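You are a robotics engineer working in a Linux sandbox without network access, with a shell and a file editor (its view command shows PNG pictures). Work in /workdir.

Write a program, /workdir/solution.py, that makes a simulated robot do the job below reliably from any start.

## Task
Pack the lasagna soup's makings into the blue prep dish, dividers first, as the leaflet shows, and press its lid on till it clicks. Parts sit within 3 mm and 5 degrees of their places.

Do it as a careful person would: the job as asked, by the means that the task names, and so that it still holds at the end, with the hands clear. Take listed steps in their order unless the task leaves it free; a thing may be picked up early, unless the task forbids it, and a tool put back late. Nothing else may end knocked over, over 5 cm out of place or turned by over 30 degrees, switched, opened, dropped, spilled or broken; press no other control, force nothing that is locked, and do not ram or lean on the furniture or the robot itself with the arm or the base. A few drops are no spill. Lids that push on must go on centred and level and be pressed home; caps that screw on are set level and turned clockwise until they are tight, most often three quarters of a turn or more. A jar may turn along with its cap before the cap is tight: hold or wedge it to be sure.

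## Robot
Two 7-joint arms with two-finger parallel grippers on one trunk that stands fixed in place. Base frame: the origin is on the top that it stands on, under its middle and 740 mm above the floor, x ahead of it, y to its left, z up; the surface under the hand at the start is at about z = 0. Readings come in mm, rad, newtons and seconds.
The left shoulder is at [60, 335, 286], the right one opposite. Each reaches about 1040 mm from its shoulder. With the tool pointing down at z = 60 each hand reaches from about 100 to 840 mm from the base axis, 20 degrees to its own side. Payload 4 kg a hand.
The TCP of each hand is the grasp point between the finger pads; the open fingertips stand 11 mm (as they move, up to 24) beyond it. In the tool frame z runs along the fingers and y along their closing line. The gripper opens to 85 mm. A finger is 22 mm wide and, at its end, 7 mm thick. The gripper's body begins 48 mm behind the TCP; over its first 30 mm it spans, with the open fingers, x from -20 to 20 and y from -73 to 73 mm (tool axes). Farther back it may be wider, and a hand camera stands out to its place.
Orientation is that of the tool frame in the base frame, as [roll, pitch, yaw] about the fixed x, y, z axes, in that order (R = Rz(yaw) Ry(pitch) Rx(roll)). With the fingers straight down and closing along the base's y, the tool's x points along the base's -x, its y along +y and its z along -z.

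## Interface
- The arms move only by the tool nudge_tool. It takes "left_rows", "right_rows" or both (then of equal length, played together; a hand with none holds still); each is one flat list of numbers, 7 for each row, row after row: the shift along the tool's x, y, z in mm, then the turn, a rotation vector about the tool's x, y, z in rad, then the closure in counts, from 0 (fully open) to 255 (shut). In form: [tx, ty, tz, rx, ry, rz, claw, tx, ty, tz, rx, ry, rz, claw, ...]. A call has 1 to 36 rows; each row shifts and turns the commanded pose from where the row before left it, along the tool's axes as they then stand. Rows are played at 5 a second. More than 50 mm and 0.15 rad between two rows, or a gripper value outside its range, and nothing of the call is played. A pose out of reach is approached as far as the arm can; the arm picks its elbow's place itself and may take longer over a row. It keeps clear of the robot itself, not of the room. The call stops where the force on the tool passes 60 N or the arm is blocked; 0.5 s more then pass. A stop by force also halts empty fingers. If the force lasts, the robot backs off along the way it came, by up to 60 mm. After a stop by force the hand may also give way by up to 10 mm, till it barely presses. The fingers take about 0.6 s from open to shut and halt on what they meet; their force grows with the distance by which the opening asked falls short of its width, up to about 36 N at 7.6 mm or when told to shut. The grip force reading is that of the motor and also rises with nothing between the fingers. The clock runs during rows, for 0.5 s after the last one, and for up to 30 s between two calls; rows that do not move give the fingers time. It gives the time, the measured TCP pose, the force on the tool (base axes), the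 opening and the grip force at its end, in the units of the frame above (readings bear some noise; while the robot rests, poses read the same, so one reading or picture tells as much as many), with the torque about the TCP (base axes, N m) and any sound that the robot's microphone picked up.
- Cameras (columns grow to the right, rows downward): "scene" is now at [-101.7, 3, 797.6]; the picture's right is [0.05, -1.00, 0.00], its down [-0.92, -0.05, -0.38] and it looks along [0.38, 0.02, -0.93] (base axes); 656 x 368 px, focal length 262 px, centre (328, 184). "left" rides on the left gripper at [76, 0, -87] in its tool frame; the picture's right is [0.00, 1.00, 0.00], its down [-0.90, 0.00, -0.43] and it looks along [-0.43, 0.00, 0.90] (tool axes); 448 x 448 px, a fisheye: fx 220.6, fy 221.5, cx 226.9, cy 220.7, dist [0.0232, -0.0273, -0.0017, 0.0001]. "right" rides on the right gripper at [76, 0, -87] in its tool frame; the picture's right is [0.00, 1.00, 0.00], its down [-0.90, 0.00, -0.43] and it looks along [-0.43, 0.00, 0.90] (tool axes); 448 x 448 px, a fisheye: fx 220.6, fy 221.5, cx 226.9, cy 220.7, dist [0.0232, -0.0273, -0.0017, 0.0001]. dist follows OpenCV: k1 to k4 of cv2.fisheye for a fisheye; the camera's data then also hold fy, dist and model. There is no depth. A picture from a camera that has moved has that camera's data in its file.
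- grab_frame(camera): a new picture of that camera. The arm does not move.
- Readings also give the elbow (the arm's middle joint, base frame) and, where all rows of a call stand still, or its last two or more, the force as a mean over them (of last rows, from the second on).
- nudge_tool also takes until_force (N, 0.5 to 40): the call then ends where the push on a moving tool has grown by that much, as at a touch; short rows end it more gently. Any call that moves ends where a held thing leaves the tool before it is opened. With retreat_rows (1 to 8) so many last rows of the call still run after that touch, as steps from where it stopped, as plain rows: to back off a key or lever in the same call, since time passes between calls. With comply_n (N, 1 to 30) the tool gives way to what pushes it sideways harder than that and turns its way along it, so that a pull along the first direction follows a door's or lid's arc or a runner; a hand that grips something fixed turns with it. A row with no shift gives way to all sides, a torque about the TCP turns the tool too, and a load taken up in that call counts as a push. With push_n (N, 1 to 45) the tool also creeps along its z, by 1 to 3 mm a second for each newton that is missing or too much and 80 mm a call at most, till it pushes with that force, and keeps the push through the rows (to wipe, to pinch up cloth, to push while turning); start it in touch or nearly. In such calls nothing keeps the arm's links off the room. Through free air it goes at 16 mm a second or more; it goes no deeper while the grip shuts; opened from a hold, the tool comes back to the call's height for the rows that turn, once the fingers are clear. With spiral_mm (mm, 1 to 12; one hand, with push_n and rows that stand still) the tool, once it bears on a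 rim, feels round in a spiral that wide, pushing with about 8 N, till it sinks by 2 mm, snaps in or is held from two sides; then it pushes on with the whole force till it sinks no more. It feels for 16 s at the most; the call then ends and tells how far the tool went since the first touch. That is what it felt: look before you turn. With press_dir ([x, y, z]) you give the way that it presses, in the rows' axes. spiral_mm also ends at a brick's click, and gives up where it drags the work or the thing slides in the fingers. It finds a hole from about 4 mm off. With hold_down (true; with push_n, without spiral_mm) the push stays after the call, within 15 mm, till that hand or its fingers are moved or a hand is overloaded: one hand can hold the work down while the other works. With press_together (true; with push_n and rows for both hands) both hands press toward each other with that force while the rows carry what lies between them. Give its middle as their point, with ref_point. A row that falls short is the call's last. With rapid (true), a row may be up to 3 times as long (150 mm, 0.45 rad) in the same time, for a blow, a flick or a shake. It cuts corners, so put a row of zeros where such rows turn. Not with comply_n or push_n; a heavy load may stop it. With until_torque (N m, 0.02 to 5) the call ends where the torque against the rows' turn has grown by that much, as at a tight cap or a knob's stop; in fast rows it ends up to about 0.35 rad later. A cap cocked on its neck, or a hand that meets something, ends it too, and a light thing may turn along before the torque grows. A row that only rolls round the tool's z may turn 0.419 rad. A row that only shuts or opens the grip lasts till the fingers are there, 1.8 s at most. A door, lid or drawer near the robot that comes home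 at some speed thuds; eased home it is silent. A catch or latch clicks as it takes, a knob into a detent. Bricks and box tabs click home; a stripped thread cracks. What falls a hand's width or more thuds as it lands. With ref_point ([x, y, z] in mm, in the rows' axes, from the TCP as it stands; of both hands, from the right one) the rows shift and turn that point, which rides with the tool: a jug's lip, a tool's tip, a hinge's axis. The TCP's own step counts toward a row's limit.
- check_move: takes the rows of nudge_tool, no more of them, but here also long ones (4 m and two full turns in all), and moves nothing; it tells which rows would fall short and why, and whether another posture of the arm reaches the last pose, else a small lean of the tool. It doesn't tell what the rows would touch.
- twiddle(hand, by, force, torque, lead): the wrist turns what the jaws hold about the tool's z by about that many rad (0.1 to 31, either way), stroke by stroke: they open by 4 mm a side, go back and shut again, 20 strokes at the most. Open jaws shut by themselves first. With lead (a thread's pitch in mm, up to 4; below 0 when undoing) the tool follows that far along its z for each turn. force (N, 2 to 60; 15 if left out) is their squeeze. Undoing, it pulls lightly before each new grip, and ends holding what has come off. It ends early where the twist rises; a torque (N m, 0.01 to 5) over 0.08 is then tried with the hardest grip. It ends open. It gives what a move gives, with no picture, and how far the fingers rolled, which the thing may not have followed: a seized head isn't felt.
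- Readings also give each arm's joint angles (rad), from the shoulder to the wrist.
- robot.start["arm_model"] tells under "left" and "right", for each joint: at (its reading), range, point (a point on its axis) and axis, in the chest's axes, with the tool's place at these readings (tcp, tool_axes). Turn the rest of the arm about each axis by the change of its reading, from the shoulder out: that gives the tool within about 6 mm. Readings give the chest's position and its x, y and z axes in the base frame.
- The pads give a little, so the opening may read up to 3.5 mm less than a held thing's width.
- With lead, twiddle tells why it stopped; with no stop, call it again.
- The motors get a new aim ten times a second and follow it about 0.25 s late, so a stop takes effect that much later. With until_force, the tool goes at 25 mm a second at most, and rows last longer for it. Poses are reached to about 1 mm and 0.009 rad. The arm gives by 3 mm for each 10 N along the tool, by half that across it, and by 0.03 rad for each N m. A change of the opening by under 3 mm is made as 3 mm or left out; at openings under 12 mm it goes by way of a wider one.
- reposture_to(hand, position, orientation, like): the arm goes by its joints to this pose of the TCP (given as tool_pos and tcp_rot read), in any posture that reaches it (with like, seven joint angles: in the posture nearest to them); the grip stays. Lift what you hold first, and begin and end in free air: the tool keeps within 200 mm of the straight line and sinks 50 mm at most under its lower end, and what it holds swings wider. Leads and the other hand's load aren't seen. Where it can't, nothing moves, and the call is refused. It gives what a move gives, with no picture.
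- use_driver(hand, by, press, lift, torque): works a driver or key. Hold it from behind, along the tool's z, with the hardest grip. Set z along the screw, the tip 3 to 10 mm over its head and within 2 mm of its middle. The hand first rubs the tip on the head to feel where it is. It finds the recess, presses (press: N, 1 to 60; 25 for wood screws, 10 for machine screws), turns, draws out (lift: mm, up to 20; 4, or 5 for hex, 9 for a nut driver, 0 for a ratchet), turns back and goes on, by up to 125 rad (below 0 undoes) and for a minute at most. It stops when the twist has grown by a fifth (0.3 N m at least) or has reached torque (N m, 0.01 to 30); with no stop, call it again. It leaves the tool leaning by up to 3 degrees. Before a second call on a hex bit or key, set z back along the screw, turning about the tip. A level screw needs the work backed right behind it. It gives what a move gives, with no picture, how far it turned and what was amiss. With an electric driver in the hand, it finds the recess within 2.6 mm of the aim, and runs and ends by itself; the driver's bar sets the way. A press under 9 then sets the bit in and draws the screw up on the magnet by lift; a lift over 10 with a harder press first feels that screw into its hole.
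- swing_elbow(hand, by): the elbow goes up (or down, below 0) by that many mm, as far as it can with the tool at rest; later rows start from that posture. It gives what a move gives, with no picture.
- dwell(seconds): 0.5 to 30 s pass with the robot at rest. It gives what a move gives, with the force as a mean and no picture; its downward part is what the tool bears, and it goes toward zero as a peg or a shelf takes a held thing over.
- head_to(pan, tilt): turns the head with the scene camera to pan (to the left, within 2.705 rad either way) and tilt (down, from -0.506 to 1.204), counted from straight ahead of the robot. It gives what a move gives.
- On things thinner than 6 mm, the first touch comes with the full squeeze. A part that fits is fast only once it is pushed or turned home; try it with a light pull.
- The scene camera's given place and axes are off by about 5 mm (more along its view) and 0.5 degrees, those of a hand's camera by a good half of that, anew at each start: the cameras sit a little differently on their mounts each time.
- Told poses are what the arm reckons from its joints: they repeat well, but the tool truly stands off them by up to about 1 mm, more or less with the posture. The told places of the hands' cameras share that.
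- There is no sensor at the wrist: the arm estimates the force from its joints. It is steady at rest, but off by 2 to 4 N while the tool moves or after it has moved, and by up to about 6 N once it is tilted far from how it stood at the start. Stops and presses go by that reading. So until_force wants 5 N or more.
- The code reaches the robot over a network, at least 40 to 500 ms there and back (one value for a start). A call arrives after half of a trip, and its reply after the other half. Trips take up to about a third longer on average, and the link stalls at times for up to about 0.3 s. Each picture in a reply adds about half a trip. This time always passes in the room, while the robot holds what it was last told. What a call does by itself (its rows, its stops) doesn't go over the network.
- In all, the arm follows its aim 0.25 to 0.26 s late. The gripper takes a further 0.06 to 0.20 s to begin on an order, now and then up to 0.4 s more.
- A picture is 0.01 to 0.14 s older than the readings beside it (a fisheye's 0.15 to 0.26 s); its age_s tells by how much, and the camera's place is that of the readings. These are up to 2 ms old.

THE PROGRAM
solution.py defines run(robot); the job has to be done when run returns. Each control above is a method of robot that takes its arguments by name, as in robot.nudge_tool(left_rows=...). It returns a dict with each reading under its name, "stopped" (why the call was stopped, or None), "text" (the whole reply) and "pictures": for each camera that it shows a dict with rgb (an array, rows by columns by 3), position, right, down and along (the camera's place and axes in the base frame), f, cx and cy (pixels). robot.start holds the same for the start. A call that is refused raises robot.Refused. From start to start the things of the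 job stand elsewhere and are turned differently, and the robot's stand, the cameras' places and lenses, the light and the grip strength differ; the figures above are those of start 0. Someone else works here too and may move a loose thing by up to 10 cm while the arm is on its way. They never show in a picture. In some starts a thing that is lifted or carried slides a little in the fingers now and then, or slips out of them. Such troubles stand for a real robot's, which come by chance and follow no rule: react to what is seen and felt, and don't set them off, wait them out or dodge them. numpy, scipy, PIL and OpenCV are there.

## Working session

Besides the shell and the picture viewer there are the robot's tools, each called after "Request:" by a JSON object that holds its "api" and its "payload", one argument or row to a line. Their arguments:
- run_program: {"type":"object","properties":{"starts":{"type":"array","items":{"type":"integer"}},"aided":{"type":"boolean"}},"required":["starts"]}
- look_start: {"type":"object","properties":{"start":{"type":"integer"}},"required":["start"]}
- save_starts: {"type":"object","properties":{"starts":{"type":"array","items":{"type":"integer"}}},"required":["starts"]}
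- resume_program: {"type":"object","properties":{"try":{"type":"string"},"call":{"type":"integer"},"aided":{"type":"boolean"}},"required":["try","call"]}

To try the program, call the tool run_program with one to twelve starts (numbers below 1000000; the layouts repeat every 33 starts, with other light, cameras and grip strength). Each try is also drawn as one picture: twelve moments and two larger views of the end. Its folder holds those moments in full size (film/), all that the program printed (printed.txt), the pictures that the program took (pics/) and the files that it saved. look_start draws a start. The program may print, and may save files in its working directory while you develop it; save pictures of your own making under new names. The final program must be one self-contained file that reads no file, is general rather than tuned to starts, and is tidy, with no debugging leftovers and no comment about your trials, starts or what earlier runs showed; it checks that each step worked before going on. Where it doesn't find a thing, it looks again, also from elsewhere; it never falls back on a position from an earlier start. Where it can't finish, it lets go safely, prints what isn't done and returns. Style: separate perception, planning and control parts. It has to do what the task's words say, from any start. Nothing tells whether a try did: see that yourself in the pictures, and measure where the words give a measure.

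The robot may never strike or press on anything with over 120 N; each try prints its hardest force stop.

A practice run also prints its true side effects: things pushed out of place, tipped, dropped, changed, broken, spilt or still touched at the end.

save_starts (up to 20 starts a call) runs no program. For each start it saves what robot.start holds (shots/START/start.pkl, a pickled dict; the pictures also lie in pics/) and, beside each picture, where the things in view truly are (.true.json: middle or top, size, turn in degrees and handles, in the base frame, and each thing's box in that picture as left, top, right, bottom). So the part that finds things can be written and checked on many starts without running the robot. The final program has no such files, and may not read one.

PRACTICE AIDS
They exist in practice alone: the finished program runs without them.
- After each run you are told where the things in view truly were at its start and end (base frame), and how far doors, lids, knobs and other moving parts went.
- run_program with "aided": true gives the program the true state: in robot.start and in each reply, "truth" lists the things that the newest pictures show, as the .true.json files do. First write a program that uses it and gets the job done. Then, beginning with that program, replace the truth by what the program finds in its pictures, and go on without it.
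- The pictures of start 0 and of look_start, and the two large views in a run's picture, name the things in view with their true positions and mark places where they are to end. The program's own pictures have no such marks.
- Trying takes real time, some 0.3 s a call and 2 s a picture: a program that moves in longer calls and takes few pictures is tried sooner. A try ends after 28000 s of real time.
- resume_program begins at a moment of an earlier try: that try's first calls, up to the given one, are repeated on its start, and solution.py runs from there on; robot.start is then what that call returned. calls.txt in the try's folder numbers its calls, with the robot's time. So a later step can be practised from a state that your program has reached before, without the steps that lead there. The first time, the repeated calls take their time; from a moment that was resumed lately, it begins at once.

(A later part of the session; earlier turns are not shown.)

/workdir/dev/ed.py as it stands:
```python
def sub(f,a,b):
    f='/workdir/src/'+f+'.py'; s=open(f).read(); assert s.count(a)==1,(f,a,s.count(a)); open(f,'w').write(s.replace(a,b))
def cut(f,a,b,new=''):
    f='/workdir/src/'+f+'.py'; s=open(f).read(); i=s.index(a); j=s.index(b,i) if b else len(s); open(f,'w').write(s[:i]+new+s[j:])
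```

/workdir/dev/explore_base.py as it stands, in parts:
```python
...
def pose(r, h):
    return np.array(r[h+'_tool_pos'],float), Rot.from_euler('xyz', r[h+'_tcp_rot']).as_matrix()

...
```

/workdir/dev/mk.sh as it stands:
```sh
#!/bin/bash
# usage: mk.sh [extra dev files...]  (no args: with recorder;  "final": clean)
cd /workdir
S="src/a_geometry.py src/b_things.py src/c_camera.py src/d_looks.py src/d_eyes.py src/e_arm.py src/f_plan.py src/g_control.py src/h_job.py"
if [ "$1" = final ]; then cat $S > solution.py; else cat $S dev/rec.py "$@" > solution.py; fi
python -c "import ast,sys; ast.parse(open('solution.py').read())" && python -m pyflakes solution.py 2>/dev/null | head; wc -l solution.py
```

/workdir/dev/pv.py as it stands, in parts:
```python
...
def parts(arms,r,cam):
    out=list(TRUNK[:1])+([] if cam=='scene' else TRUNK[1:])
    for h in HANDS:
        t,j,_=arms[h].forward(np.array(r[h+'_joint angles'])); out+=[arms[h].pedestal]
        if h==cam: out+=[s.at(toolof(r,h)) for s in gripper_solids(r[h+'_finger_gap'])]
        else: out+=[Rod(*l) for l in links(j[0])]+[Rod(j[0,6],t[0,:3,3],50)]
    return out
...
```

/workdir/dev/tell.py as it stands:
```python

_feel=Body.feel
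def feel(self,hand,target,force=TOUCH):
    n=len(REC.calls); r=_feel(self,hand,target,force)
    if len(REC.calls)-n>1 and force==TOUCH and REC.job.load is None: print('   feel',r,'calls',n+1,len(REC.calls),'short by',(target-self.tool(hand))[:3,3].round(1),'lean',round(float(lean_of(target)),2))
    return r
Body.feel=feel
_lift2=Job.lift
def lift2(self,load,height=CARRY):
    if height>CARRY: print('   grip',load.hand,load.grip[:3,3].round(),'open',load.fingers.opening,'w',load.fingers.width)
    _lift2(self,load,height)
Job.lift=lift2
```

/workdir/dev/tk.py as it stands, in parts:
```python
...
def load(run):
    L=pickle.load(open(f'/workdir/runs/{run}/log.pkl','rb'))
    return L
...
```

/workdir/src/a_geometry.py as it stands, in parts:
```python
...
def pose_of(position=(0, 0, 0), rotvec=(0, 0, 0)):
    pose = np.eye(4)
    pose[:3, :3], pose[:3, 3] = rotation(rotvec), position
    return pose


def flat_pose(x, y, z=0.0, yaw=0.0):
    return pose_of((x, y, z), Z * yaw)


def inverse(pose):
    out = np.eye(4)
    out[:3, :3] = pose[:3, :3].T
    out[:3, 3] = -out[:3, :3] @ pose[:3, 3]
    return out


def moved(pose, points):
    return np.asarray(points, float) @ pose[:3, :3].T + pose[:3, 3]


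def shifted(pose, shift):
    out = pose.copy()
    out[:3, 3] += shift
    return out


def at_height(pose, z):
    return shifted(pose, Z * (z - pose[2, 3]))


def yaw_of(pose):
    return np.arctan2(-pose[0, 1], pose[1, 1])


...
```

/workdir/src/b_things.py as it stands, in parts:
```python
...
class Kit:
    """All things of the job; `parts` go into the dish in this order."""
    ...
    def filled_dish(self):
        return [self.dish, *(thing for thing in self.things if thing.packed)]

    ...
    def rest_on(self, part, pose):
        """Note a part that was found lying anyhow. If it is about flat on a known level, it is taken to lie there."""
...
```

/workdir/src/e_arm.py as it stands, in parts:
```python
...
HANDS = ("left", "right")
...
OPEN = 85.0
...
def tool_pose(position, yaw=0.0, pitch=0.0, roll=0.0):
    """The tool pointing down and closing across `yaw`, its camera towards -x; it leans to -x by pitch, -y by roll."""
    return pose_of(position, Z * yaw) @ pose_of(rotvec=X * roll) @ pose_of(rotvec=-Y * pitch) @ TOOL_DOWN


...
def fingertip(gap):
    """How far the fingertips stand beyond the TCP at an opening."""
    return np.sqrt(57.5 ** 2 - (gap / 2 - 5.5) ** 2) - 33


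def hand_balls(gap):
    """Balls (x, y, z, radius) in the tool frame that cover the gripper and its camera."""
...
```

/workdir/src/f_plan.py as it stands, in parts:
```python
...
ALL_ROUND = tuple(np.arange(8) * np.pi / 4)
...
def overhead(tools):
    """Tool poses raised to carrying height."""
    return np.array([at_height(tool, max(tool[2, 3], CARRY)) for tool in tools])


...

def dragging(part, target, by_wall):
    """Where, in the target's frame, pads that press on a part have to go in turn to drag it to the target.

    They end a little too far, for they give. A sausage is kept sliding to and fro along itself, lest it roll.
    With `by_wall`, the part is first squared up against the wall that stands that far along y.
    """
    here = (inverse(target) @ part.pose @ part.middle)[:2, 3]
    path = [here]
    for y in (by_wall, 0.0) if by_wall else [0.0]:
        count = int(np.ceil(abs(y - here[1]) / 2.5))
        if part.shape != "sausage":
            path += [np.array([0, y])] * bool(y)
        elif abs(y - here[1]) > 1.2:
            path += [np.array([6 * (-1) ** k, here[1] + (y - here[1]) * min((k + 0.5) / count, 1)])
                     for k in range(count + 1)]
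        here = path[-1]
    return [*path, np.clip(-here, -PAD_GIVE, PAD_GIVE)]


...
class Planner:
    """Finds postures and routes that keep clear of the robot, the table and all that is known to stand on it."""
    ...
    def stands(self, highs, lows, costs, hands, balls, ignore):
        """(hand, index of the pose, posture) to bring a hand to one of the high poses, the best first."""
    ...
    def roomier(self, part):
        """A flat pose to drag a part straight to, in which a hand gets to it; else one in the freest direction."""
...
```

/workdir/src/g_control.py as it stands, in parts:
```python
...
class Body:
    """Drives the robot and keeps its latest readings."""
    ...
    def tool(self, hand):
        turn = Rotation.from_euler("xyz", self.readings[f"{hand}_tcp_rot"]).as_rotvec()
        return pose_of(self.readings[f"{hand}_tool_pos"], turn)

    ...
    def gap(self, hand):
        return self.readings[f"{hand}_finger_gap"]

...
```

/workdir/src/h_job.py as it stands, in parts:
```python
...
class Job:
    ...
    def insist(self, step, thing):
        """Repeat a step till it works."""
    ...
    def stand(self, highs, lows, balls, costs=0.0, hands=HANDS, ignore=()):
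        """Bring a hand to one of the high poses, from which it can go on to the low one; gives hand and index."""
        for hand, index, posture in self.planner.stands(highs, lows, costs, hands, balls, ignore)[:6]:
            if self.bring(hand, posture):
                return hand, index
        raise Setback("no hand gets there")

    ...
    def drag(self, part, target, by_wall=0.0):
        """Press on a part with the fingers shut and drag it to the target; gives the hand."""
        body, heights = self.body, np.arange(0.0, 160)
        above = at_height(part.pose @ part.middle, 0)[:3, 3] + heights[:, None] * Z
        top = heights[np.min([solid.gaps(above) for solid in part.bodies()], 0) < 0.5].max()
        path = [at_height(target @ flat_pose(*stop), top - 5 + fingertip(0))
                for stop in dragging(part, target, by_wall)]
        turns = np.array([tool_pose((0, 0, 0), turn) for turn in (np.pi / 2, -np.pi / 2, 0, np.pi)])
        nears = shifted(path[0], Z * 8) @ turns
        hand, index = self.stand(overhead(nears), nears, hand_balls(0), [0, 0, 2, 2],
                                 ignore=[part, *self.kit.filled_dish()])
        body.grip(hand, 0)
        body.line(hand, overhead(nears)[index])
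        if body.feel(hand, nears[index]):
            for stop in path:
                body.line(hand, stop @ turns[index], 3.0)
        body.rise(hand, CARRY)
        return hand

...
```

Request:
{"api": "run_program", "payload": {
  "starts": [540,543,546,549,552,555],
  "aided": true
}}

```text
start 540: the program ran to its end; ended at 419 s after 227 calls; force stops 0; side effects: none; picture: runs/061_start540/film.png
truly, at the start (base frame, mm): prep dish middle [147.0, 74.0, 29.0], turned -87.0 degrees; long divider middle [251.0, -328.0, 30.0], turned -117.0 degrees; short divider middle [209.0, -306.0, 30.0], turned -117.0 degrees; browned sausage middle [438.0, 357.0, 19.0], turned -121.0 degrees; browned sausage middle [480.0, 329.0, 19.0], turned -126.0 degrees; lasagna noodle bundle middle [147.0, 428.0, 13.0], turned 163.0 degrees; onion tub middle [382.0, 76.0, 21.0], turned -4.0 degrees; spinach tub middle [245.0, 259.0, 21.0], turned 109.0 degrees; dish lid middle [481.0, -363.0, 17.0], turned 9.0 degrees; leaflet middle [614.0, 2.0, 133.0], turned -93.0 degrees; divider holder middle [230.0, -317.0, 10.0], turned -117.0 degrees; oblong plate middle [459.0, 343.0, 6.0], turned -124.0 degrees
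truly, at the end (base frame, mm): prep dish middle [147.0, 75.0, 29.0], turned -87.0 degrees; long divider middle [147.0, 75.0, 30.0], turned -87.0 degrees; short divider middle [154.0, -303.0, 2.0], turned -113.0 degrees; lasagna noodle bundle middle [147.0, 428.0, 13.0], turned 163.0 degrees; onion tub middle [382.0, 76.0, 21.0], turned -4.0 degrees; spinach tub middle [245.0, 259.0, 21.0], turned 109.0 degrees; dish lid middle [481.0, -363.0, 17.0], turned 9.0 degrees; divider holder middle [230.0, -317.0, 10.0], turned -117.0 degrees
ivider at [ 155. -302.    2.] tilt 90 (true [-1. -1.  0.] tilt 90) call 127
  > drag short divider by [ 0. 16.] yaw 0 wall 0 call 127
short divider: no hand gets there
  > found short divider at [ 155. -303.    2.] tilt 90 (true [-1. -0.  0.] tilt 90) pic 24
  > rescue short divider at [ 155. -303.    2.] tilt 90 (true [-1. -0.  0.] tilt 90) call 140
  > drag short divider by [ -0. -20.] yaw 0 wall 0 call 140
short divider: no hand gets there
  > found short divider at [ 155. -302.    2.] tilt 90 (true [-1. -1.  0.] tilt 90) pic 28
  > rescue short divider at [ 155. -302.    2.] tilt 90 (true [-1. -1.  0.] tilt 90) call 155
  > drag short divider by [ 0. 24.] yaw 0 wall 0 call 155
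short divider: no hand gets there
  > found short divider at [ 155. -302.    2.] tilt 90 (true [-1. -1.  0.] tilt 90) pic 32
  > rescue short divider at [ 155. -302.    2.] tilt 90 (true [-1. -1.  0.] tilt 90) call 169
  > drag short divider by [ -0. -16.] yaw 0 wall 0 call 169
short divider: no hand gets there
  > found short divider at [ 155. -303.    2.] tilt 90 (true [-1. -0.  0.] tilt 90) pic 36
  > rescue short divider at [ 155. -303.    2.] tilt 90 (true [-1. -0.  0.] tilt 90) call 182
  > drag short divider by [ -0. -20.] yaw 0 wall 0 call 182
short divider: no hand gets there
  > found short divider at [ 155. -303.    2.] tilt 90 (true [-1. -0.  0.] tilt 90) pic 40
  > rescue short divider at [ 155. -303.    2.] tilt 90 (true [-1. -0.  0.] tilt 90) call 196
  > drag short divider by [-0. 24.] yaw 0 wall 0 call 196
short divider: no hand gets there
  > found short divider at [ 155. -302.    2.] tilt 90 (true [-1. -1.  0.] tilt 90) pic 44
  > rescue short divider at [ 155. -302.    2.] tilt 90 (true [-1. -1.  0.] tilt 90) call 210
  > drag short divider by [ 0. 16.] yaw 0 wall 0 call 210
short divider: no hand gets there
  > found short divider at [ 155. -302.    2.] tilt 90 (true [-1. -1.  0.] tilt 90) pic 48
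  > rescue short divider at [ 155. -302.    2.] tilt 90 (true [-1. -1.  0.] tilt 90) call 224
  > drag short divider by [ 0. 20.] yaw 0 wall 0 call 224
short divider: no hand gets there
Not finished: too many setbacks with the short divider. Not in place: short divider, first sausage, second sausage, noodle bundle, onion tub, spinach tub, lid.
TRUE long(0.0,0.0,0|0,0) shor(-12.8,-347.8,-6|64,90) saus(-228.4,251.4,-1|-34,0) saus(-228.4,283.4,-1|-34,0) nood(-314.5,56.5,-6|70,0) onio(-179.2,99.0,-6|0,0) spin(-71.5,277.3,-6|0,0) lid(454.9,310.6,-50|-84,0)
cpu 77 pics 49

start 543: the program ran to its end; ended at 784 s after 445 calls; force stops 0; side effects: none; picture: runs/061_start543/film.png
truly, at the start (base frame, mm): prep dish middle [357.0, 25.0, 29.0], turned -78.0 degrees; long divider middle [171.0, -109.0, 30.0], turned -121.0 degrees; short divider middle [130.0, -84.0, 30.0], turned -121.0 degrees; browned sausage middle [369.0, 343.0, 19.0], turned -101.0 degrees; browned sausage middle [417.0, 331.0, 19.0], turned -106.0 degrees; lasagna noodle bundle middle [178.0, 408.0, 13.0], turned 148.0 degrees; onion tub middle [234.0, 202.0, 21.0], turned 123.0 degrees; spinach tub middle [195.0, 107.0, 21.0], turned 52.0 degrees; dish lid middle [442.0, -287.0, 17.0], turned -88.0 degrees; leaflet middle [625.0, 142.0, 133.0], turned -94.0 degrees; oblong plate middle [393.0, 337.0, 6.0], turned -104.0 degrees; divider holder middle [150.0, -97.0, 10.0], turned -121.0 degrees
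truly, at the end (base frame, mm): prep dish middle [359.0, 25.0, 29.0], turned -78.0 degrees; long divider middle [358.0, 25.0, 30.0], turned -78.0 degrees; short divider middle [364.0, -5.0, 30.0], turned -168.0 degrees; browned sausage middle [404.0, 73.0, 20.0], turned -78.0 degrees; browned sausage middle [372.0, 67.0, 20.0], turned -78.0 degrees; lasagna noodle bundle middle [313.0, 52.0, 19.0], turned 102.0 degrees; onion tub middle [410.0, -34.0, 27.0], turned 64.0 degrees; spinach tub middle [336.0, -50.0, 27.0], turned 8.0 degrees; dish lid middle [359.0, 25.0, 67.0], turned -78.0 degrees; divider holder middle [150.0, -96.0, 10.0], turned -121.0 degrees; leaflet middle [625.0, 142.0, 133.0], turned -94.0 degrees; oblong plate middle [393.0, 337.0, 6.0], turned -104.0 degrees
  DROP long divider lift 105 call 27
long divider: induced
  > found long divider at [ 203. -138.    2.] tilt 90 (true [-0. -1.  0.] tilt 90) pic 7
  > rescue long divider at [ 203. -138.    2.] tilt 90 (true [-0. -1.  0.] tilt 90) call 42
   grip left [ 60. -20.  24.] open 64 w 48
  > hand_over 1.6 call 48
   refused reposture_to it found no way there; nothing moved
  DROP short divider way 0.10 call 97
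short divider: induced
  > found short divider at [147. -97.  43.] tilt 1 (true [ 0. -0.  1.] tilt 0) pic 16
  > rescue short divider at [147. -97.  43.] tilt 1 (true [ 0. -0.  1.] tilt 0) call 112
   grip left [30.  0. 51.] open 30 w 4
  > hand_over 0.0 call 118
   heard thud call 172
  DROP second sausage way 0.16 call 175
second sausage: induced
  > found second sausage at [423. 290.  19.] tilt 0 (true [0. 1. 2.] tilt 4) pic 30
  > rescue second sausage at [422. 290.  19.] tilt 0 (true [1. 1. 2.] tilt 4) call 215
   grip left [ 0.  0. 32.] open 46 w 28
  > rescue second sausage at [380. 180.  14.] tilt 0 (true [1. 1. 0.] tilt 0) call 229
   grip left [34.  0. 32.] open 46 w 28
  > rescue second sausage at [380. 180.  14.] tilt 0 (true [0. 0. 0.] tilt 0) call 242
   grip left [23. -0. 31.] open 46 w 28
second sausage: it does not stay where it was seen
  DROP spinach tub lift 106 call 348
spinach tub: induced
  > found spinach tub at [188. 133.  21.] tilt 0 (true [-0. -1.  0.] tilt 0) pic 60
lid: it is not in the fingers
  > found lid at [ 443. -287.   16.] tilt 0 (true [-1.  0.  1.] tilt 0) pic 72
All is packed and the lid is on.
TRUE long(-0.2,-1.0,0|0,0) shor(-1.3,-0.4,0|0,0) saus(0.4,-0.0,0|0,0) saus(-0.4,-0.6,0|0,0) nood(2.0,-1.4,0|0,0) onio(0.5,-0.0,0|0,0) spin(0.3,-0.5,0|0,0) lid(-0.0,0.0,0|0,0)
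cpu 70 pics 78

start 546: the program ran to its end; ended at 689 s after 445 calls; force stops 0; side effects: none; picture: runs/061_start546/film.png
truly, at the start (base frame, mm): prep dish middle [439.0, -88.0, 29.0], turned 99.0 degrees; long divider middle [297.0, -260.0, 30.0], turned -83.0 degrees; short divider middle [250.0, -265.0, 30.0], turned -83.0 degrees; browned sausage middle [452.0, 286.0, 19.0], turned -85.0 degrees; browned sausage middle [502.0, 288.0, 19.0], turned -90.0 degrees; lasagna noodle bundle middle [222.0, 131.0, 13.0], turned 20.0 degrees; onion tub middle [325.0, 293.0, 21.0], turned 159.0 degrees; spinach tub middle [464.0, 127.0, 21.0], turned -74.0 degrees; dish lid middle [510.0, -450.0, 17.0], turned 169.0 degrees; oblong plate middle [477.0, 287.0, 6.0], turned -88.0 degrees; leaflet middle [671.0, 54.0, 133.0], turned -90.0 degrees; divider holder middle [274.0, -262.0, 10.0], turned -83.0 degrees
truly, at the end (base frame, mm): prep dish middle [440.0, -90.0, 29.0], turned 99.0 degrees; long divider middle [441.0, -90.0, 30.0], turned 99.0 degrees; short divider middle [436.0, -60.0, 30.0], turned 9.0 degrees; browned sausage middle [424.0, -131.0, 20.0], turned -81.0 degrees; browned sausage middle [391.0, -135.0, 20.0], turned -80.0 degrees; lasagna noodle bundle middle [484.0, -121.0, 19.0], turned -81.0 degrees; onion tub middle [393.0, -28.0, 27.0], turned 81.0 degrees; spinach tub middle [467.0, -17.0, 27.0], turned -76.0 degrees; dish lid middle [440.0, -90.0, 67.0], turned -81.0 degrees; leaflet middle [671.0, 54.0, 133.0], turned -90.0 degrees; divider holder middle [273.0, -262.0, 10.0], turned -83.0 degrees; oblong plate middle [477.0, 287.0, 6.0], turned -88.0 degrees
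  > found long divider at [ 298. -260.   30.] tilt 0 (true [-1.  0.  0.] tilt 0) pic 6
  DROP long divider lift 129 call 45
long divider: induced
  > found long divider at [ 356. -272.    2.] tilt 90 (true [0. 0. 0.] tilt 90) pic 12
  > rescue long divider at [ 356. -272.    2.] tilt 90 (true [0. 0. 0.] tilt 90) call 60
   grip right [ 40. -20.  24.] open 64 w 48
  > hand_over 1.6 call 69
  DROP short divider lift 135 call 111
short divider: induced
  > found short divider at [ 246. -252.   30.] tilt 0 (true [2. 1. 0.] tilt 0) pic 21
  DROP second sausage lift 121 call 191
second sausage: induced
  > found second sausage at [444. 275.  19.] tilt 0 (true [1. 0. 0.] tilt 0) pic 37
  > drag noodle bundle by [ 3.  -1.7] yaw -0 wall 0 call 255
  DROP onion tub lift 111 call 280
onion tub: induced
  > found onion tub at [332. 318.  21.] tilt 0 (true [0. 2. 0.] tilt 0) pic 54
  DROP spinach tub lift 128 call 337
spinach tub: induced
  > found spinach tub at [440. 105.  21.] tilt 0 (true [3. 1. 0.] tilt 0) pic 65
   heard thud call 396
  DROP lid way 0.08 call 399
lid: induced
  > found lid at [ 600. -439.   16.] tilt 0 (true [0. 0. 0.] tilt 0) pic 78
All is packed and the lid is on.
TRUE long(-0.2,-1.0,0|0,0) shor(-0.7,-0.3,0|0,0) saus(1.2,1.4,0|1,0) saus(0.0,0.2,0|0,0) nood(0.5,-0.6,0|0,0) onio(1.3,-0.5,0|0,0) spin(-0.1,0.0,0|0,0) lid(0.0,0.0,0|0,0)
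cpu 83 pics 84

start 549: the program ran to its end; ended at 993 s after 586 calls; force stops 0; side effects: none; picture: runs/061_start549/film.png
truly, at the start (base frame, mm): prep dish middle [321.0, -100.0, 29.0], turned 45.0 degrees; long divider middle [349.0, -407.0, 30.0], turned -97.0 degrees; short divider middle [301.0, -401.0, 30.0], turned -97.0 degrees; browned sausage middle [467.0, 254.0, 19.0], turned -82.0 degrees; browned sausage middle [517.0, 258.0, 19.0], turned -87.0 degrees; lasagna noodle bundle middle [311.0, 346.0, 13.0], turned -85.0 degrees; onion tub middle [114.0, 156.0, 21.0], turned -79.0 degrees; spinach tub middle [313.0, 103.0, 21.0], turned -144.0 degrees; dish lid middle [501.0, -499.0, 17.0], turned 93.0 degrees; leaflet middle [645.0, -93.0, 133.0], turned -91.0 degrees; divider holder middle [325.0, -404.0, 10.0], turned -97.0 degrees; oblong plate middle [492.0, 256.0, 6.0], turned -85.0 degrees
truly, at the end (base frame, mm): prep dish middle [322.0, -100.0, 29.0], turned 45.0 degrees; long divider middle [322.0, -100.0, 30.0], turned 45.0 degrees; short divider middle [343.0, -78.0, 30.0], turned -45.0 degrees; browned sausage middle [256.0, -89.0, 20.0], turned -135.0 degrees; browned sausage middle [279.0, -111.0, 20.0], turned -134.0 degrees; lasagna noodle bundle middle [321.0, -153.0, 19.0], turned -135.0 degrees; onion tub middle [342.0, -24.0, 27.0], turned -13.0 degrees; spinach tub middle [397.0, -78.0, 27.0], turned 169.0 degrees; dish lid middle [322.0, -100.0, 67.0], turned -135.0 degrees; leaflet middle [645.0, -93.0, 133.0], turned -91.0 degrees; divider holder middle [323.0, -404.0, 10.0], turned -96.0 degrees; oblong plate middle [492.0, 256.0, 6.0], turned -85.0 degrees
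(true [ 0. -0.  1.] tilt 117) call 42
  > drag long divider by [84.  0.] yaw 0 wall 0 call 42
long divider: there was no room for the fingers
  > found long divider at [ 388. -422.    2.] tilt 90 (true [-0.  0.  0.] tilt 90) pic 11
  > rescue long divider at [ 388. -422.    2.] tilt 90 (true [-0.  0.  0.] tilt 90) call 63
   grip right [-78. -20.  24.] open 64 w 48
  > hand_over 1.6 call 69
  DROP short divider lift 121 call 116
short divider: induced
  > found short divider at [ 310. -404.   43.] tilt 0 (true [-0.  1.  1.] tilt 0) pic 20
  > rescue short divider at [ 310. -404.   43.] tilt 0 (true [-0.  1.  1.] tilt 0) call 131
   grip right [38.  0. 50.] open 30 w 4
  > hand_over 0.3 call 137
  DROP first sausage lift 89 call 172
first sausage: induced
  > found first sausage at [478. 246.  19.] tilt 0 (true [-0. -1.  0.] tilt 0) pic 29
  > rescue first sausage at [478. 246.  19.] tilt 0 (true [-0. -1.  0.] tilt 0) call 187
   grip left [ 0. -7. 35.] open 46 w 28
  DROP second sausage lift 119 call 240
second sausage: induced
  > found second sausage at [514. 255.  19.] tilt 0 (true [ 0. -0.  0.] tilt 0) pic 41
   heard thud call 293
  DROP noodle bundle lift 117 call 297
noodle bundle: induced
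  > found noodle bundle at [299. 347.  13.] tilt 0 (true [-0. -0.  0.] tilt 0) pic 52
  > drag noodle bundle by [-3.1 -1.3] yaw -0 wall 0 call 340
  > drag noodle bundle by [-1.9 -1.5] yaw 0 wall 0 call 349
   heard thud call 371
  DROP onion tub way 0.06 call 374
onion tub: induced
  > found onion tub at [174. 123.  24.] tilt 83 (true [-0. -1.  1.] tilt 83) pic 65
  > rescue onion tub at [174. 123.  24.] tilt 83 (true [-0. -1.  1.] tilt 83) call 389
   grip right [-11.   0.  30.] open 72 w 53.5
  DROP spinach tub lift 130 call 443
spinach tub: induced
  > found spinach tub at [327. 186.  24.] tilt 84 (true [ 0. -0.  1.] tilt 83) pic 76
  > rescue spinach tub at [327. 186.  24.] tilt 84 (true [ 0. -0.  1.] tilt 83) call 458
   grip right [13. -0. 26.] open 72 w 53.5
  > found spinach tub at [255. 300.  21.] tilt 0 (true [2. 2. 0.] tilt 0) pic 80
   heard thud call 521
  DROP lid way 0.12 call 524
lid: induced
  > found lid at [ 505. -468.   16.] tilt 0 (true [ 0. -0.  1.] tilt 0) pic 92
  > drag first sausage by [-2.2 -0.3] yaw -0 wall 0 call 545
All is packed and the lid is on.
TRUE long(0.0,-0.0,0|0,0) shor(0.7,-0.4,0|0,0) saus(-0.9,0.4,0|0,0) saus(-0.2,0.6,0|1,0) nood(-0.2,1.2,0|0,0) onio(-1.2,1.0,0|0,0) spin(0.8,-0.0,0|0,0) lid(0.0,-0.0,0|0,0)
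cpu 95 pics 101

start 552: the program ran to its end; ended at 721 s after 431 calls; force stops 0; side effects: none; picture: runs/061_start552/film.png
truly, at the start (base frame, mm): prep dish middle [252.0, -55.0, 29.0], turned -118.0 degrees; long divider middle [286.0, -328.0, 30.0], turned -67.0 degrees; short divider middle [242.0, -347.0, 30.0], turned -67.0 degrees; browned sausage middle [442.0, 281.0, 19.0], turned -87.0 degrees; browned sausage middle [492.0, 281.0, 19.0], turned -92.0 degrees; lasagna noodle bundle middle [454.0, 33.0, 13.0], turned 175.0 degrees; onion tub middle [177.0, 194.0, 21.0], turned 165.0 degrees; spinach tub middle [477.0, 134.0, 21.0], turned -128.0 degrees; dish lid middle [580.0, -386.0, 17.0], turned -27.0 degrees; leaflet middle [658.0, -3.0, 133.0], turned -92.0 degrees; oblong plate middle [467.0, 281.0, 6.0], turned -90.0 degrees; divider holder middle [264.0, -338.0, 10.0], turned -67.0 degrees
truly, at the end (base frame, mm): prep dish middle [252.0, -55.0, 29.0], turned -118.0 degrees; long divider middle [252.0, -54.0, 30.0], turned -118.0 degrees; short divider middle [238.0, -81.0, 30.0], turned -28.0 degrees; browned sausage middle [318.0, -46.0, 20.0], turned -118.0 degrees; browned sausage middle [289.0, -32.0, 20.0], turned -119.0 degrees; lasagna noodle bundle middle [238.0, -3.0, 19.0], turned 62.0 degrees; onion tub middle [253.0, -132.0, 27.0], turned 179.0 degrees; spinach tub middle [187.0, -97.0, 27.0], turned -172.0 degrees; dish lid middle [252.0, -55.0, 67.0], turned -118.0 degrees; divider holder middle [264.0, -338.0, 10.0], turned -67.0 degrees; leaflet middle [658.0, -3.0, 133.0], turned -92.0 degrees; oblong plate middle [467.0, 281.0, 6.0], turned -90.0 degrees
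  DROP long divider lift 108 call 24
long divider: induced
  > found long divider at [ 270. -312.   43.] tilt 0 (true [ 0. -0.  1.] tilt 0) pic 7
  > rescue long divider at [ 270. -312.   43.] tilt 0 (true [ 0. -0.  1.] tilt 0) call 39
   grip left [ 0.  0. 51.] open 30 w 4
  > hand_over 0.0 call 45
  DROP short divider way 0.44 call 76
short divider: induced
  > found short divider at [ 262. -229.    2.] tilt 90 (true [-1.  0.  0.] tilt 90) pic 16
  > rescue short divider at [ 262. -229.    2.] tilt 90 (true [-1.  0.  0.] tilt 90) call 91
   grip left [ 15. -20.  24.] open 64 w 48
  > hand_over 1.6 call 97
  DROP first sausage lift 71 call 144
first sausage: induced
  > found first sausage at [457. 286.  19.] tilt 0 (true [0. 1. 0.] tilt 0) pic 25
  > rescue first sausage at [457. 286.  19.] tilt 0 (true [0. 1. 0.] tilt 0) call 159
   grip right [-18.  -7.  35.] open 46 w 28
  DROP noodle bundle lift 107 call 240
noodle bundle: induced
  > found noodle bundle at [450.  27.  13.] tilt 0 (true [-0.  0.  0.] tilt 0) pic 42
  DROP onion tub lift 123 call 298
onion tub: induced
  > found onion tub at [169. 172.  21.] tilt 0 (true [-0.  0.  0.] tilt 0) pic 53
  DROP spinach tub lift 94 call 357
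spinach tub: induced
  > found spinach tub at [493. 111.  21.] tilt 0 (true [-0.  1.  0.] tilt 0) pic 64
All is packed and the lid is on.
TRUE long(-0.9,-0.5,0|0,0) shor(-0.2,0.5,0|0,0) saus(-0.9,0.0,0|0,0) saus(0.3,-0.1,0|-1,0) nood(-1.3,1.2,0|0,0) onio(0.3,-1.0,0|0,0) spin(-0.1,0.5,0|0,0) lid(0.0,0.0,0|0,0)
cpu 68 pics 75

start 555: the program ran to its end; ended at 990 s after 494 calls; force stops 0; side effects: none; picture: runs/061_start555/film.png
truly, at the start (base frame, mm): prep dish middle [298.0, -17.0, 29.0], turned -79.0 degrees; long divider middle [253.0, -317.0, 30.0], turned -113.0 degrees; short divider middle [209.0, -298.0, 30.0], turned -113.0 degrees; browned sausage middle [315.0, 374.0, 19.0], turned -90.0 degrees; browned sausage middle [365.0, 372.0, 19.0], turned -95.0 degrees; lasagna noodle bundle middle [320.0, 198.0, 13.0], turned -98.0 degrees; onion tub middle [189.0, 351.0, 21.0], turned -126.0 degrees; spinach tub middle [101.0, 21.0, 21.0], turned -133.0 degrees; dish lid middle [436.0, -401.0, 17.0], turned -4.0 degrees; leaflet middle [636.0, 2.0, 133.0], turned -85.0 degrees; divider holder middle [231.0, -307.0, 10.0], turned -113.0 degrees; oblong plate middle [340.0, 373.0, 6.0], turned -93.0 degrees
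truly, at the end (base frame, mm): prep dish middle [298.0, -17.0, 29.0], turned -79.0 degrees; long divider middle [298.0, -16.0, 30.0], turned -79.0 degrees; short divider middle [304.0, -46.0, 30.0], turned 11.0 degrees; browned sausage middle [313.0, 25.0, 20.0], turned -79.0 degrees; browned sausage middle [344.0, 31.0, 20.0], turned -79.0 degrees; lasagna noodle bundle middle [254.0, 12.0, 19.0], turned -80.0 degrees; onion tub middle [348.0, -78.0, 27.0], turned 132.0 degrees; spinach tub middle [274.0, -91.0, 27.0], turned -167.0 degrees; dish lid middle [298.0, -17.0, 67.0], turned 101.0 degrees; leaflet middle [636.0, 2.0, 133.0], turned -85.0 degrees; divider holder middle [228.0, -305.0, 10.0], turned -115.0 degrees; oblong plate middle [340.0, 373.0, 6.0], turned -93.0 degrees
  DROP long divider way 0.16 call 24
long divider: induced
  > found long divider at [ 274. -281.   43.] tilt 3 (true [ 1. -0.  1.] tilt 0) pic 7
  > rescue long divider at [ 274. -281.   43.] tilt 3 (true [ 1. -0.  1.] tilt 0) call 39
   grip left [ 0.  0. 51.] open 30 w 4
  > hand_over 0.0 call 45
  DROP short divider lift 120 call 77
short divider: induced
  > found short divider at [ 220. -314.   21.] tilt 93 (true [-0. -0.  1.] tilt 90) pic 16
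  > rescue short divider at [ 220. -314.   21.] tilt 93 (true [-0. -0.  1.] tilt 90) call 93
   grip left [40. 20. 24.] open 64 w 48
short divider: it is not in the fingers
  > found short divider at [ 219. -314.   22.] tilt 92 (true [0. 0. 0.] tilt 90) pic 20
  > rescue short divider at [ 219. -314.   22.] tilt 92 (true [0. 0. 0.] tilt 90) call 114
   grip left [40. 20. 24.] open 64 w 48
  > hand_over 1.6 call 120
  DROP first sausage lift 71 call 165
first sausage: induced
  > found first sausage at [371. 374.  19.] tilt 0 (true [-0.  1.  0.] tilt 0) pic 29
   heard thud call 265
  DROP onion tub way 0.30 call 268
onion tub: induced
   eyes locate onion tub -> None pic 50
  > found onion tub at [295. 128.  24.] tilt 85 (true [-1.  0.  1.] tilt 83) pic 53
  > rescue onion tub at [295. 128.  24.] tilt 85 (true [-1.  0.  1.] tilt 83) call 292
   grip left [-16. -16.   8.] open 72 w 53.5
onion tub: it is not in the fingers
  > found onion tub at [292. 123.  24.] tilt 82 (true [-1.  1.  1.] tilt 83) pic 57
  > rescue onion tub at [292. 123.  24.] tilt 82 (true [-1.  1.  1.] tilt 83) call 316
   grip left [-18. -18.  15.] open 72 w 53.5
  > found onion tub at [442.  75.  25.] tilt 83 (true [-0.  0. -0.] tilt 83) pic 61
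  > rescue onion tub at [442.  75.  25.] tilt 83 (true [-0.  0. -0.] tilt 83) call 341
   grip left [ 8.  0. 33.] open 72 w 53.5
  > rescue onion tub at [470. -30.  21.] tilt 0 (true [ 0. -1.  0.] tilt 0) call 353
   grip left [ 0. -0. 35.] open 72 w 53.5
  DROP lid way 0.33 call 435
lid: induced
  > found lid at [ 440. -258.   16.] tilt 0 (true [-0.  0.  0.] tilt 0) pic 79
   eyes measure lid -> None pic 82
All is packed and the lid is on.
TRUE long(-1.0,0.2,0|0,0) shor(0.4,0.4,0|0,0) saus(-0.3,0.3,0|0,0) saus(-0.4,0.7,0|0,0) nood(1.1,0.3,0|-1,0) onio(1.4,0.6,0|0,0) spin(0.3,0.2,0|0,0) lid(0.0,0.0,0|0,0)
cpu 94 pics 88
```

```bash
cd /workdir; grep -n "def tool_pose" -A8 src/*.py; grep -n "def hand_balls" -A22 src/e_arm.py;  grep -n "pedestal =" -B1 -A2 src/e_arm.py; cat > /tmp/t540.py <<'E'
import pickle,numpy as np,time,subprocess
src=''.join(open(f'/workdir/src/{n}.py').read() for n in 'a_geometry b_things c_camera d_looks d_eyes e_arm f_plan g_control h_job'.split())
exec(src)
np.set_printoptions(precision=2,suppress=True,linewidth=170)
R=pickle.load(open('/workdir/runs/061_start540/rec.pkl','rb'))
class Rb: start=R['start']
body=Body(Rb); body.readings=R['pics'][-1]['readings']
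kit=Kit(); st=R['events'][-1]['state']
for t in kit.things: t.pose,t.packed,t.lost,t.sided=st[t.name]; t.first_pose=t.pose
part=kit.parts[1]; kit.rest_on(part,R['events'][-1]['result'][1])
P=Planner(body.arms,kit,body.posture)
if __name__=='__main__':
    print(part.pose@part.middle)
    m=(part.pose@part.middle)
    for off in(0,40,-40):
      c=moved(m,[off,0,0]); c[2]=7
      for lean in (0,.3,-.3,.6,-.6):
        poses=np.array([shifted(tool_pose(c,y,lean)@pose_of(-Z*fingertip(0)),Z*11*abs(np.sin(lean))) for y in ALL_ROUND+yaw_of(part.pose)])
        s=P.stands(overhead(poses),poses,0.0,HANDS,hand_balls(0),[part]); print(off,c,lean,sorted({(h,i) for h,i,_ in s}))
E
python /tmp/t540.py
```

```text
src/e_arm.py:18:def tool_pose(position, yaw=0.0, pitch=0.0, roll=0.0):
src/e_arm.py-19-    """The tool pointing down and closing across `yaw`, its camera towards -x; it leans to -x by pitch, -y by roll."""
src/e_arm.py-20-    return pose_of(position, Z * yaw) @ pose_of(rotvec=X * roll) @ pose_of(rotvec=-Y * pitch) @ TOOL_DOWN
src/e_arm.py-21-
src/e_arm.py-22-
src/e_arm.py-23-def turns(axis, angles):
src/e_arm.py-24-    """Rotation matrices about one axis, for many angles."""
src/e_arm.py-25-    cross = np.cross(np.eye(3), axis)
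src/e_arm.py-26-    return np.eye(3) + np.sin(angles)[:, None, None] * cross + (1 - np.cos(angles))[:, None, None] * (cross @ cross)
91:def hand_balls(gap):
92-    """Balls (x, y, z, radius) in the tool frame that cover the gripper and its camera."""
93-    side, tip = gap / 2, fingertip(gap)
94-    half = [(x, side + 4.5, tip - 5, 6) for x in (-5, 5)] \
95-        + [(x, side + 6.5, tip - back, 7.5) for x in (-4, 4) for back in (16, 29)] \
96-        + [(0, side + 12, tip - 56, 20), (0, 50, -62, 24), (55, 26, -152, 27)]
97-    middle = [(0, 0, -72, 38), (0, 0, -115, 46), (80, 0, -100, 26), (52, 0, -120, 22), (-38, 0, -100, 24)]
98-    return np.vstack([half, np.array(half) * [1, -1, 1, 1], middle])
99-
100-
101-def links(joints):
102-    """The upper arm, the forearm and the wrist as (from, to, radius), given the joints' points."""
103-    return [(joints[..., a, :], joints[..., b, :], radius) for a, b, radius in ((1, 3, 58), (3, 5, 52), (5, 6, 48))]
104-
105-
106-def gripper_solids(gap):
107-    """The parts of the gripper that its own camera sees, in the tool frame."""
108-    side, tip = gap / 2, fingertip(gap)
109-    pad = np.vstack([box_points((-11, 11), (side, side + 7), (tip - 38, tip)),
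110-                     box_points((-9, 9), [side + 13], (tip - 38, tip - 9))])
111-    inner = np.vstack([box_points((-18, 18), (side + 3, side + 16), [tip - 40]), box_points((-19, 19), (5, 20), [-85])])
112-    outer = np.vstack([box_points((-14, 14), (side + 8, side + 33), [tip - 43]),
113-                       box_points((-19, 19), (20, 72), [-85])])
37-        self.shoulder = self.points[1]
38:        self.pedestal = Rod(self.points[0] * [1, 1, 0], self.shoulder, 52)
39-
40-    def forward(self, postures):
[[  -0.38    0.     -0.92  155.1 ]
 [  -0.92   -0.      0.38 -302.47]
 [   0.      1.      0.      2.  ]
 [   0.      0.      0.      1.  ]]
0 [ 155.1  -302.47    7.  ] 0 []
0 [ 155.1  -302.47    7.  ] 0.3 [('left', 0), ('left', 6), ('left', 7)]
0 [ 155.1  -302.47    7.  ] -0.3 []
0 [ 155.1  -302.47    7.  ] 0.6 [('left', 0), ('left', 7), ('right', 0), ('right', 6), ('right', 7)]
0 [ 155.1  -302.47    7.  ] -0.6 [('left', 3), ('left', 4), ('right', 2), ('right', 3), ('right', 4)]
40 [ 139.79 -339.42    7.  ] 0 []
40 [ 139.79 -339.42    7.  ] 0.3 []
40 [ 139.79 -339.42    7.  ] -0.3 []
40 [ 139.79 -339.42    7.  ] 0.6 [('left', 7), ('right', 6), ('right', 7)]
40 [ 139.79 -339.42    7.  ] -0.6 [('right', 2), ('right', 3)]
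-40 [ 170.41 -265.52    7.  ] 0 [('left', 0), ('left', 6), ('left', 7)]
-40 [ 170.41 -265.52    7.  ] 0.3 [('left', 0), ('left', 1), ('left', 6), ('left', 7)]
-40 [ 170.41 -265.52    7.  ] -0.3 [('left', 2), ('left', 3), ('left', 4), ('left', 5)]
-40 [ 170.41 -265.52    7.  ] 0.6 [('left', 0), ('left', 1), ('left', 7), ('right', 0), ('right', 6), ('right', 7)]
-40 [ 170.41 -265.52    7.  ] -0.6 [('left', 3), ('left', 4), ('left', 5), ('right', 2), ('right', 3), ('right', 4)]
```

```bash
cd /workdir/dev; python - <<'E'
from ed import *
sub('h_job','''        path = [at_height(target @ flat_pose(*stop), top - 5 + fingertip(0))
                for stop in dragging(part, target, by_wall)]
        turns = np.array([tool_pose((0, 0, 0), turn) for turn in (np.pi / 2, -np.pi / 2, 0, np.pi)])
        nears = shifted(path[0], Z * 8) @ turns
        hand, index = self.stand(overhead(nears), nears, hand_balls(0), [0, 0, 2, 2],
                                 ignore=[part, *self.kit.filled_dish()])
''','''        path = [at_height(target @ flat_pose(*stop), top - 5) for stop in dragging(part, target, by_wall)]
        tools, costs = pressing_tools()
        nears = shifted(path[0], Z * 8) @ tools
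        hand, index = self.stand(overhead(nears), nears, hand_balls(0), costs, ignore=[part, *self.kit.filled_dish()])
''')
sub('h_job','''stop @ turns[index], 3.0)''','''stop @ tools[index], 3.0)''')
sub('f_plan','''def dragging(part, target, by_wall):''','''def pressing_tools():
    """Tool poses in which the shut fingers bear on the origin, and how awkward each is."""
    ways = list(itertools.product((np.pi / 2, -np.pi / 2, 0, np.pi), (0.0, 0.3, -0.3, 0.6, -0.6)))
    tools = [tool_pose(Z * 11 * abs(np.sin(lean)), turn, lean) @ pose_of(-Z * fingertip(0)) for turn, lean in ways]
    return np.array(tools), [2 * abs(np.cos(turn)) + 16 * abs(lean) for turn, lean in ways]


def dragging(part, target, by_wall):''')
E
cd ..; cat > /tmp/t540b.py <<'E'
__name__='x'; exec(open('/tmp/t540.py').read())
t=time.time(); T=P.roomier(part); print(T[:2,3],(part.pose@part.middle)[:2,3],kit.holder.pose[:2,3],time.time()-t)
print(inverse(kit.holder.pose)@part.pose@part.middle, (inverse(kit.holder.pose)@T)[:2,3])
tools,costs=pressing_tools()
p=at_height(T@flat_pose(*dragging(part,T,0)[0]),7)@tools
print([(h,i) for h,i,_ in P.stands(overhead(p),p,costs,HANDS,hand_balls(0),[part])])
E
python /tmp/t540b.py; grep -n "DROP short" -B3 -A3 runs/061_start540/printed.txt; awk 'length>120' src/*.py
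```

```text
[ 140.32 -296.34] [ 155.1  -302.47] [ 230.94 -316.4 ] 1.4977738857269287
[[  1.    -0.     0.07  21.45]
 [  0.07   0.    -1.   -74.06]
 [  0.     1.     0.     2.  ]
 [  0.     0.     0.     1.  ]] [ 22.58 -90.02]
[('left', 6), ('left', 6), ('left', 6), ('left', 11), ('left', 11), ('left', 11), ('right', 8), ('left', 19), ('right', 4), ('left', 13), ('right', 8), ('left', 19), ('right', 4), ('left', 13), ('right', 8), ('left', 19), ('right', 4), ('right', 13), ('left', 13), ('right', 19), ('right', 13), ('right', 19), ('right', 13), ('right', 19)]
4-  > rescue long divider at [ 297. -336.    2.] tilt 90 (true [-0. -1.  0.] tilt 90) call 45
5-   grip left [-92. -20.  24.] open 64 w 48
6-  > hand_over 1.6 call 54
7:  DROP short divider lift 135 call 98
8-short divider: induced
9-  > found short divider at [ 155. -302.    2.] tilt 90 (true [-1. -1.  0.] tilt 90) pic 16
10-  > rescue short divider at [ 155. -302.    2.] tilt 90 (true [-1. -1.  0.] tilt 90) call 113
```

```bash
cd /workdir; cat > dev/res.py <<'E'

# ---------------- resume shim: go on from a drop
RUN,CALL,PART='061_start540',100,1
ORIG=pickle.load(open(f'/workdir/runs/{RUN}/rec.pkl','rb'))
class Started:
    def __init__(s,robot): s._r=robot; s.now=robot.start; s.start=ORIG['start']; s.Refused=robot.Refused
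    def __getattr__(s,n): return getattr(s._r,n)
_run2=run
def run(robot):
    S=Started(robot)
    def do(J):
        J.body.readings=S.now; J.body.aim={h:J.body.tool(h) for h in HANDS}; J.body.opening={h:min(J.body.gap(h),OPEN) for h in HANDS}
        st=[p for p in ORIG['pics'] if p['call']>CALL][0]['kit']
        for t in J.kit.things: t.pose,t.packed=st[t.name]; t.first_pose=t.pose
        J.kit.dish.sided=True
        part=J.kit.parts[PART]; part.lost=True; part.attempts=1
        J.insist(J.pack,part)
    Job.do=do
    _run2(S)
E
dev/mk.sh dev/res.py dev/tell.py; sed -n 96,102p runs/061_start540/calls.txt
```

```text
2400 solution.py
96 184.6 s dwell
97 186.1 s nudge_tool
98 187.2 s dwell
99 188.3 s dwell
100 189.6 s nudge_tool
101 192.3 s reposture_to
102 194.2 s nudge_tool
```

Request:
{"api": "resume_program", "payload": {
  "try": "061_start540",
  "call": 100,
  "aided": true
}}

```text
start 540: the program ran to its end; ended at 573 s after 213 calls; force stops 0; side effects: none; picture: runs/062_start540/film.png
truly, at the start (base frame, mm): prep dish middle [147.0, 74.0, 29.0], turned -87.0 degrees; long divider middle [251.0, -328.0, 30.0], turned -117.0 degrees; short divider middle [209.0, -306.0, 30.0], turned -117.0 degrees; browned sausage middle [438.0, 357.0, 19.0], turned -121.0 degrees; browned sausage middle [480.0, 329.0, 19.0], turned -126.0 degrees; lasagna noodle bundle middle [147.0, 428.0, 13.0], turned 163.0 degrees; onion tub middle [382.0, 76.0, 21.0], turned -4.0 degrees; spinach tub middle [245.0, 259.0, 21.0], turned 109.0 degrees; dish lid middle [481.0, -363.0, 17.0], turned 9.0 degrees; leaflet middle [614.0, 2.0, 133.0], turned -93.0 degrees; divider holder middle [230.0, -317.0, 10.0], turned -117.0 degrees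; oblong plate middle [459.0, 343.0, 6.0], turned -124.0 degrees
truly, at the end (base frame, mm): prep dish middle [146.0, 75.0, 29.0], turned -87.0 degrees; long divider middle [146.0, 75.0, 30.0], turned -87.0 degrees; short divider middle [148.0, 45.0, 30.0], turned -177.0 degrees; browned sausage middle [438.0, 357.0, 19.0], turned -121.0 degrees; browned sausage middle [480.0, 329.0, 19.0], turned -126.0 degrees; lasagna noodle bundle middle [147.0, 428.0, 13.0], turned 163.0 degrees; onion tub middle [382.0, 76.0, 21.0], turned -4.0 degrees; spinach tub middle [245.0, 259.0, 21.0], turned 109.0 degrees; dish lid middle [481.0, -363.0, 17.0], turned 9.0 degrees; divider holder middle [230.0, -317.0, 10.0], turned -117.0 degrees; leaflet middle [614.0, 2.0, 133.0], turned -93.0 degrees
  > found short divider at [ 155. -302.    2.] tilt 90 (true [-1. -1.  0.] tilt 90) pic 3
  > rescue short divider at [ 155. -302.    2.] tilt 90 (true [-1. -1.  0.] tilt 90) call 13
  > drag short divider by [-0. 24.] yaw 0 wall 0 call 13
short divider: there was no room for the fingers
  > found short divider at [ 138. -296.    2.] tilt 90 (true [-1. -0.  0.] tilt 90) pic 7
  > rescue short divider at [ 138. -296.    2.] tilt 90 (true [-1. -0.  0.] tilt 90) call 38
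   grip left [-40.  20.  24.] open 64 w 48
  > hand_over 1.6 call 45
   refused reposture_to it found no way there; nothing moved
   refused reposture_to it found no way there; nothing moved
   refused reposture_to it found no way there; nothing moved
   refused reposture_to it found no way there; nothing moved
   heard thud call 58
short divider: it is not in the fingers
  > found short divider at [331.  10.  20.] tilt 7 (true [3. 1. 4.] tilt 0) pic 11
  > rescue short divider at [331.  10.  20.] tilt 7 (true [3. 1. 4.] tilt 0) call 76
   grip right [30.  0. 51.] open 30 w 4
  > hand_over 0.0 call 82
  > square short divider call 96
  > square short divider call 118
  > square short divider call 140
  > square short divider call 162
short divider: it does not go in
  > found short divider at [356. -91.  24.] tilt 0 (true [-1. -1.  0.] tilt 0) pic 26
  > rescue short divider at [356. -91.  24.] tilt 0 (true [-1. -1.  0.] tilt 0) call 187
   grip right [-30.   0.  51.] open 30 w 4
  > hand_over 0.0 call 195
All is packed and the lid is on.
TRUE long(0.0,0.0,0|0,0) shor(0.4,-0.1,0|0,0) saus(-228.3,252.4,-1|-34,0) saus(-228.3,284.4,-1|-34,0) nood(-314.5,57.5,-6|70,0) onio(-179.9,99.8,-6|0,0) spin(-70.8,277.9,-6|0,0) lid(454.9,311.6,-50|-84,0)
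cpu 28 pics 31
```

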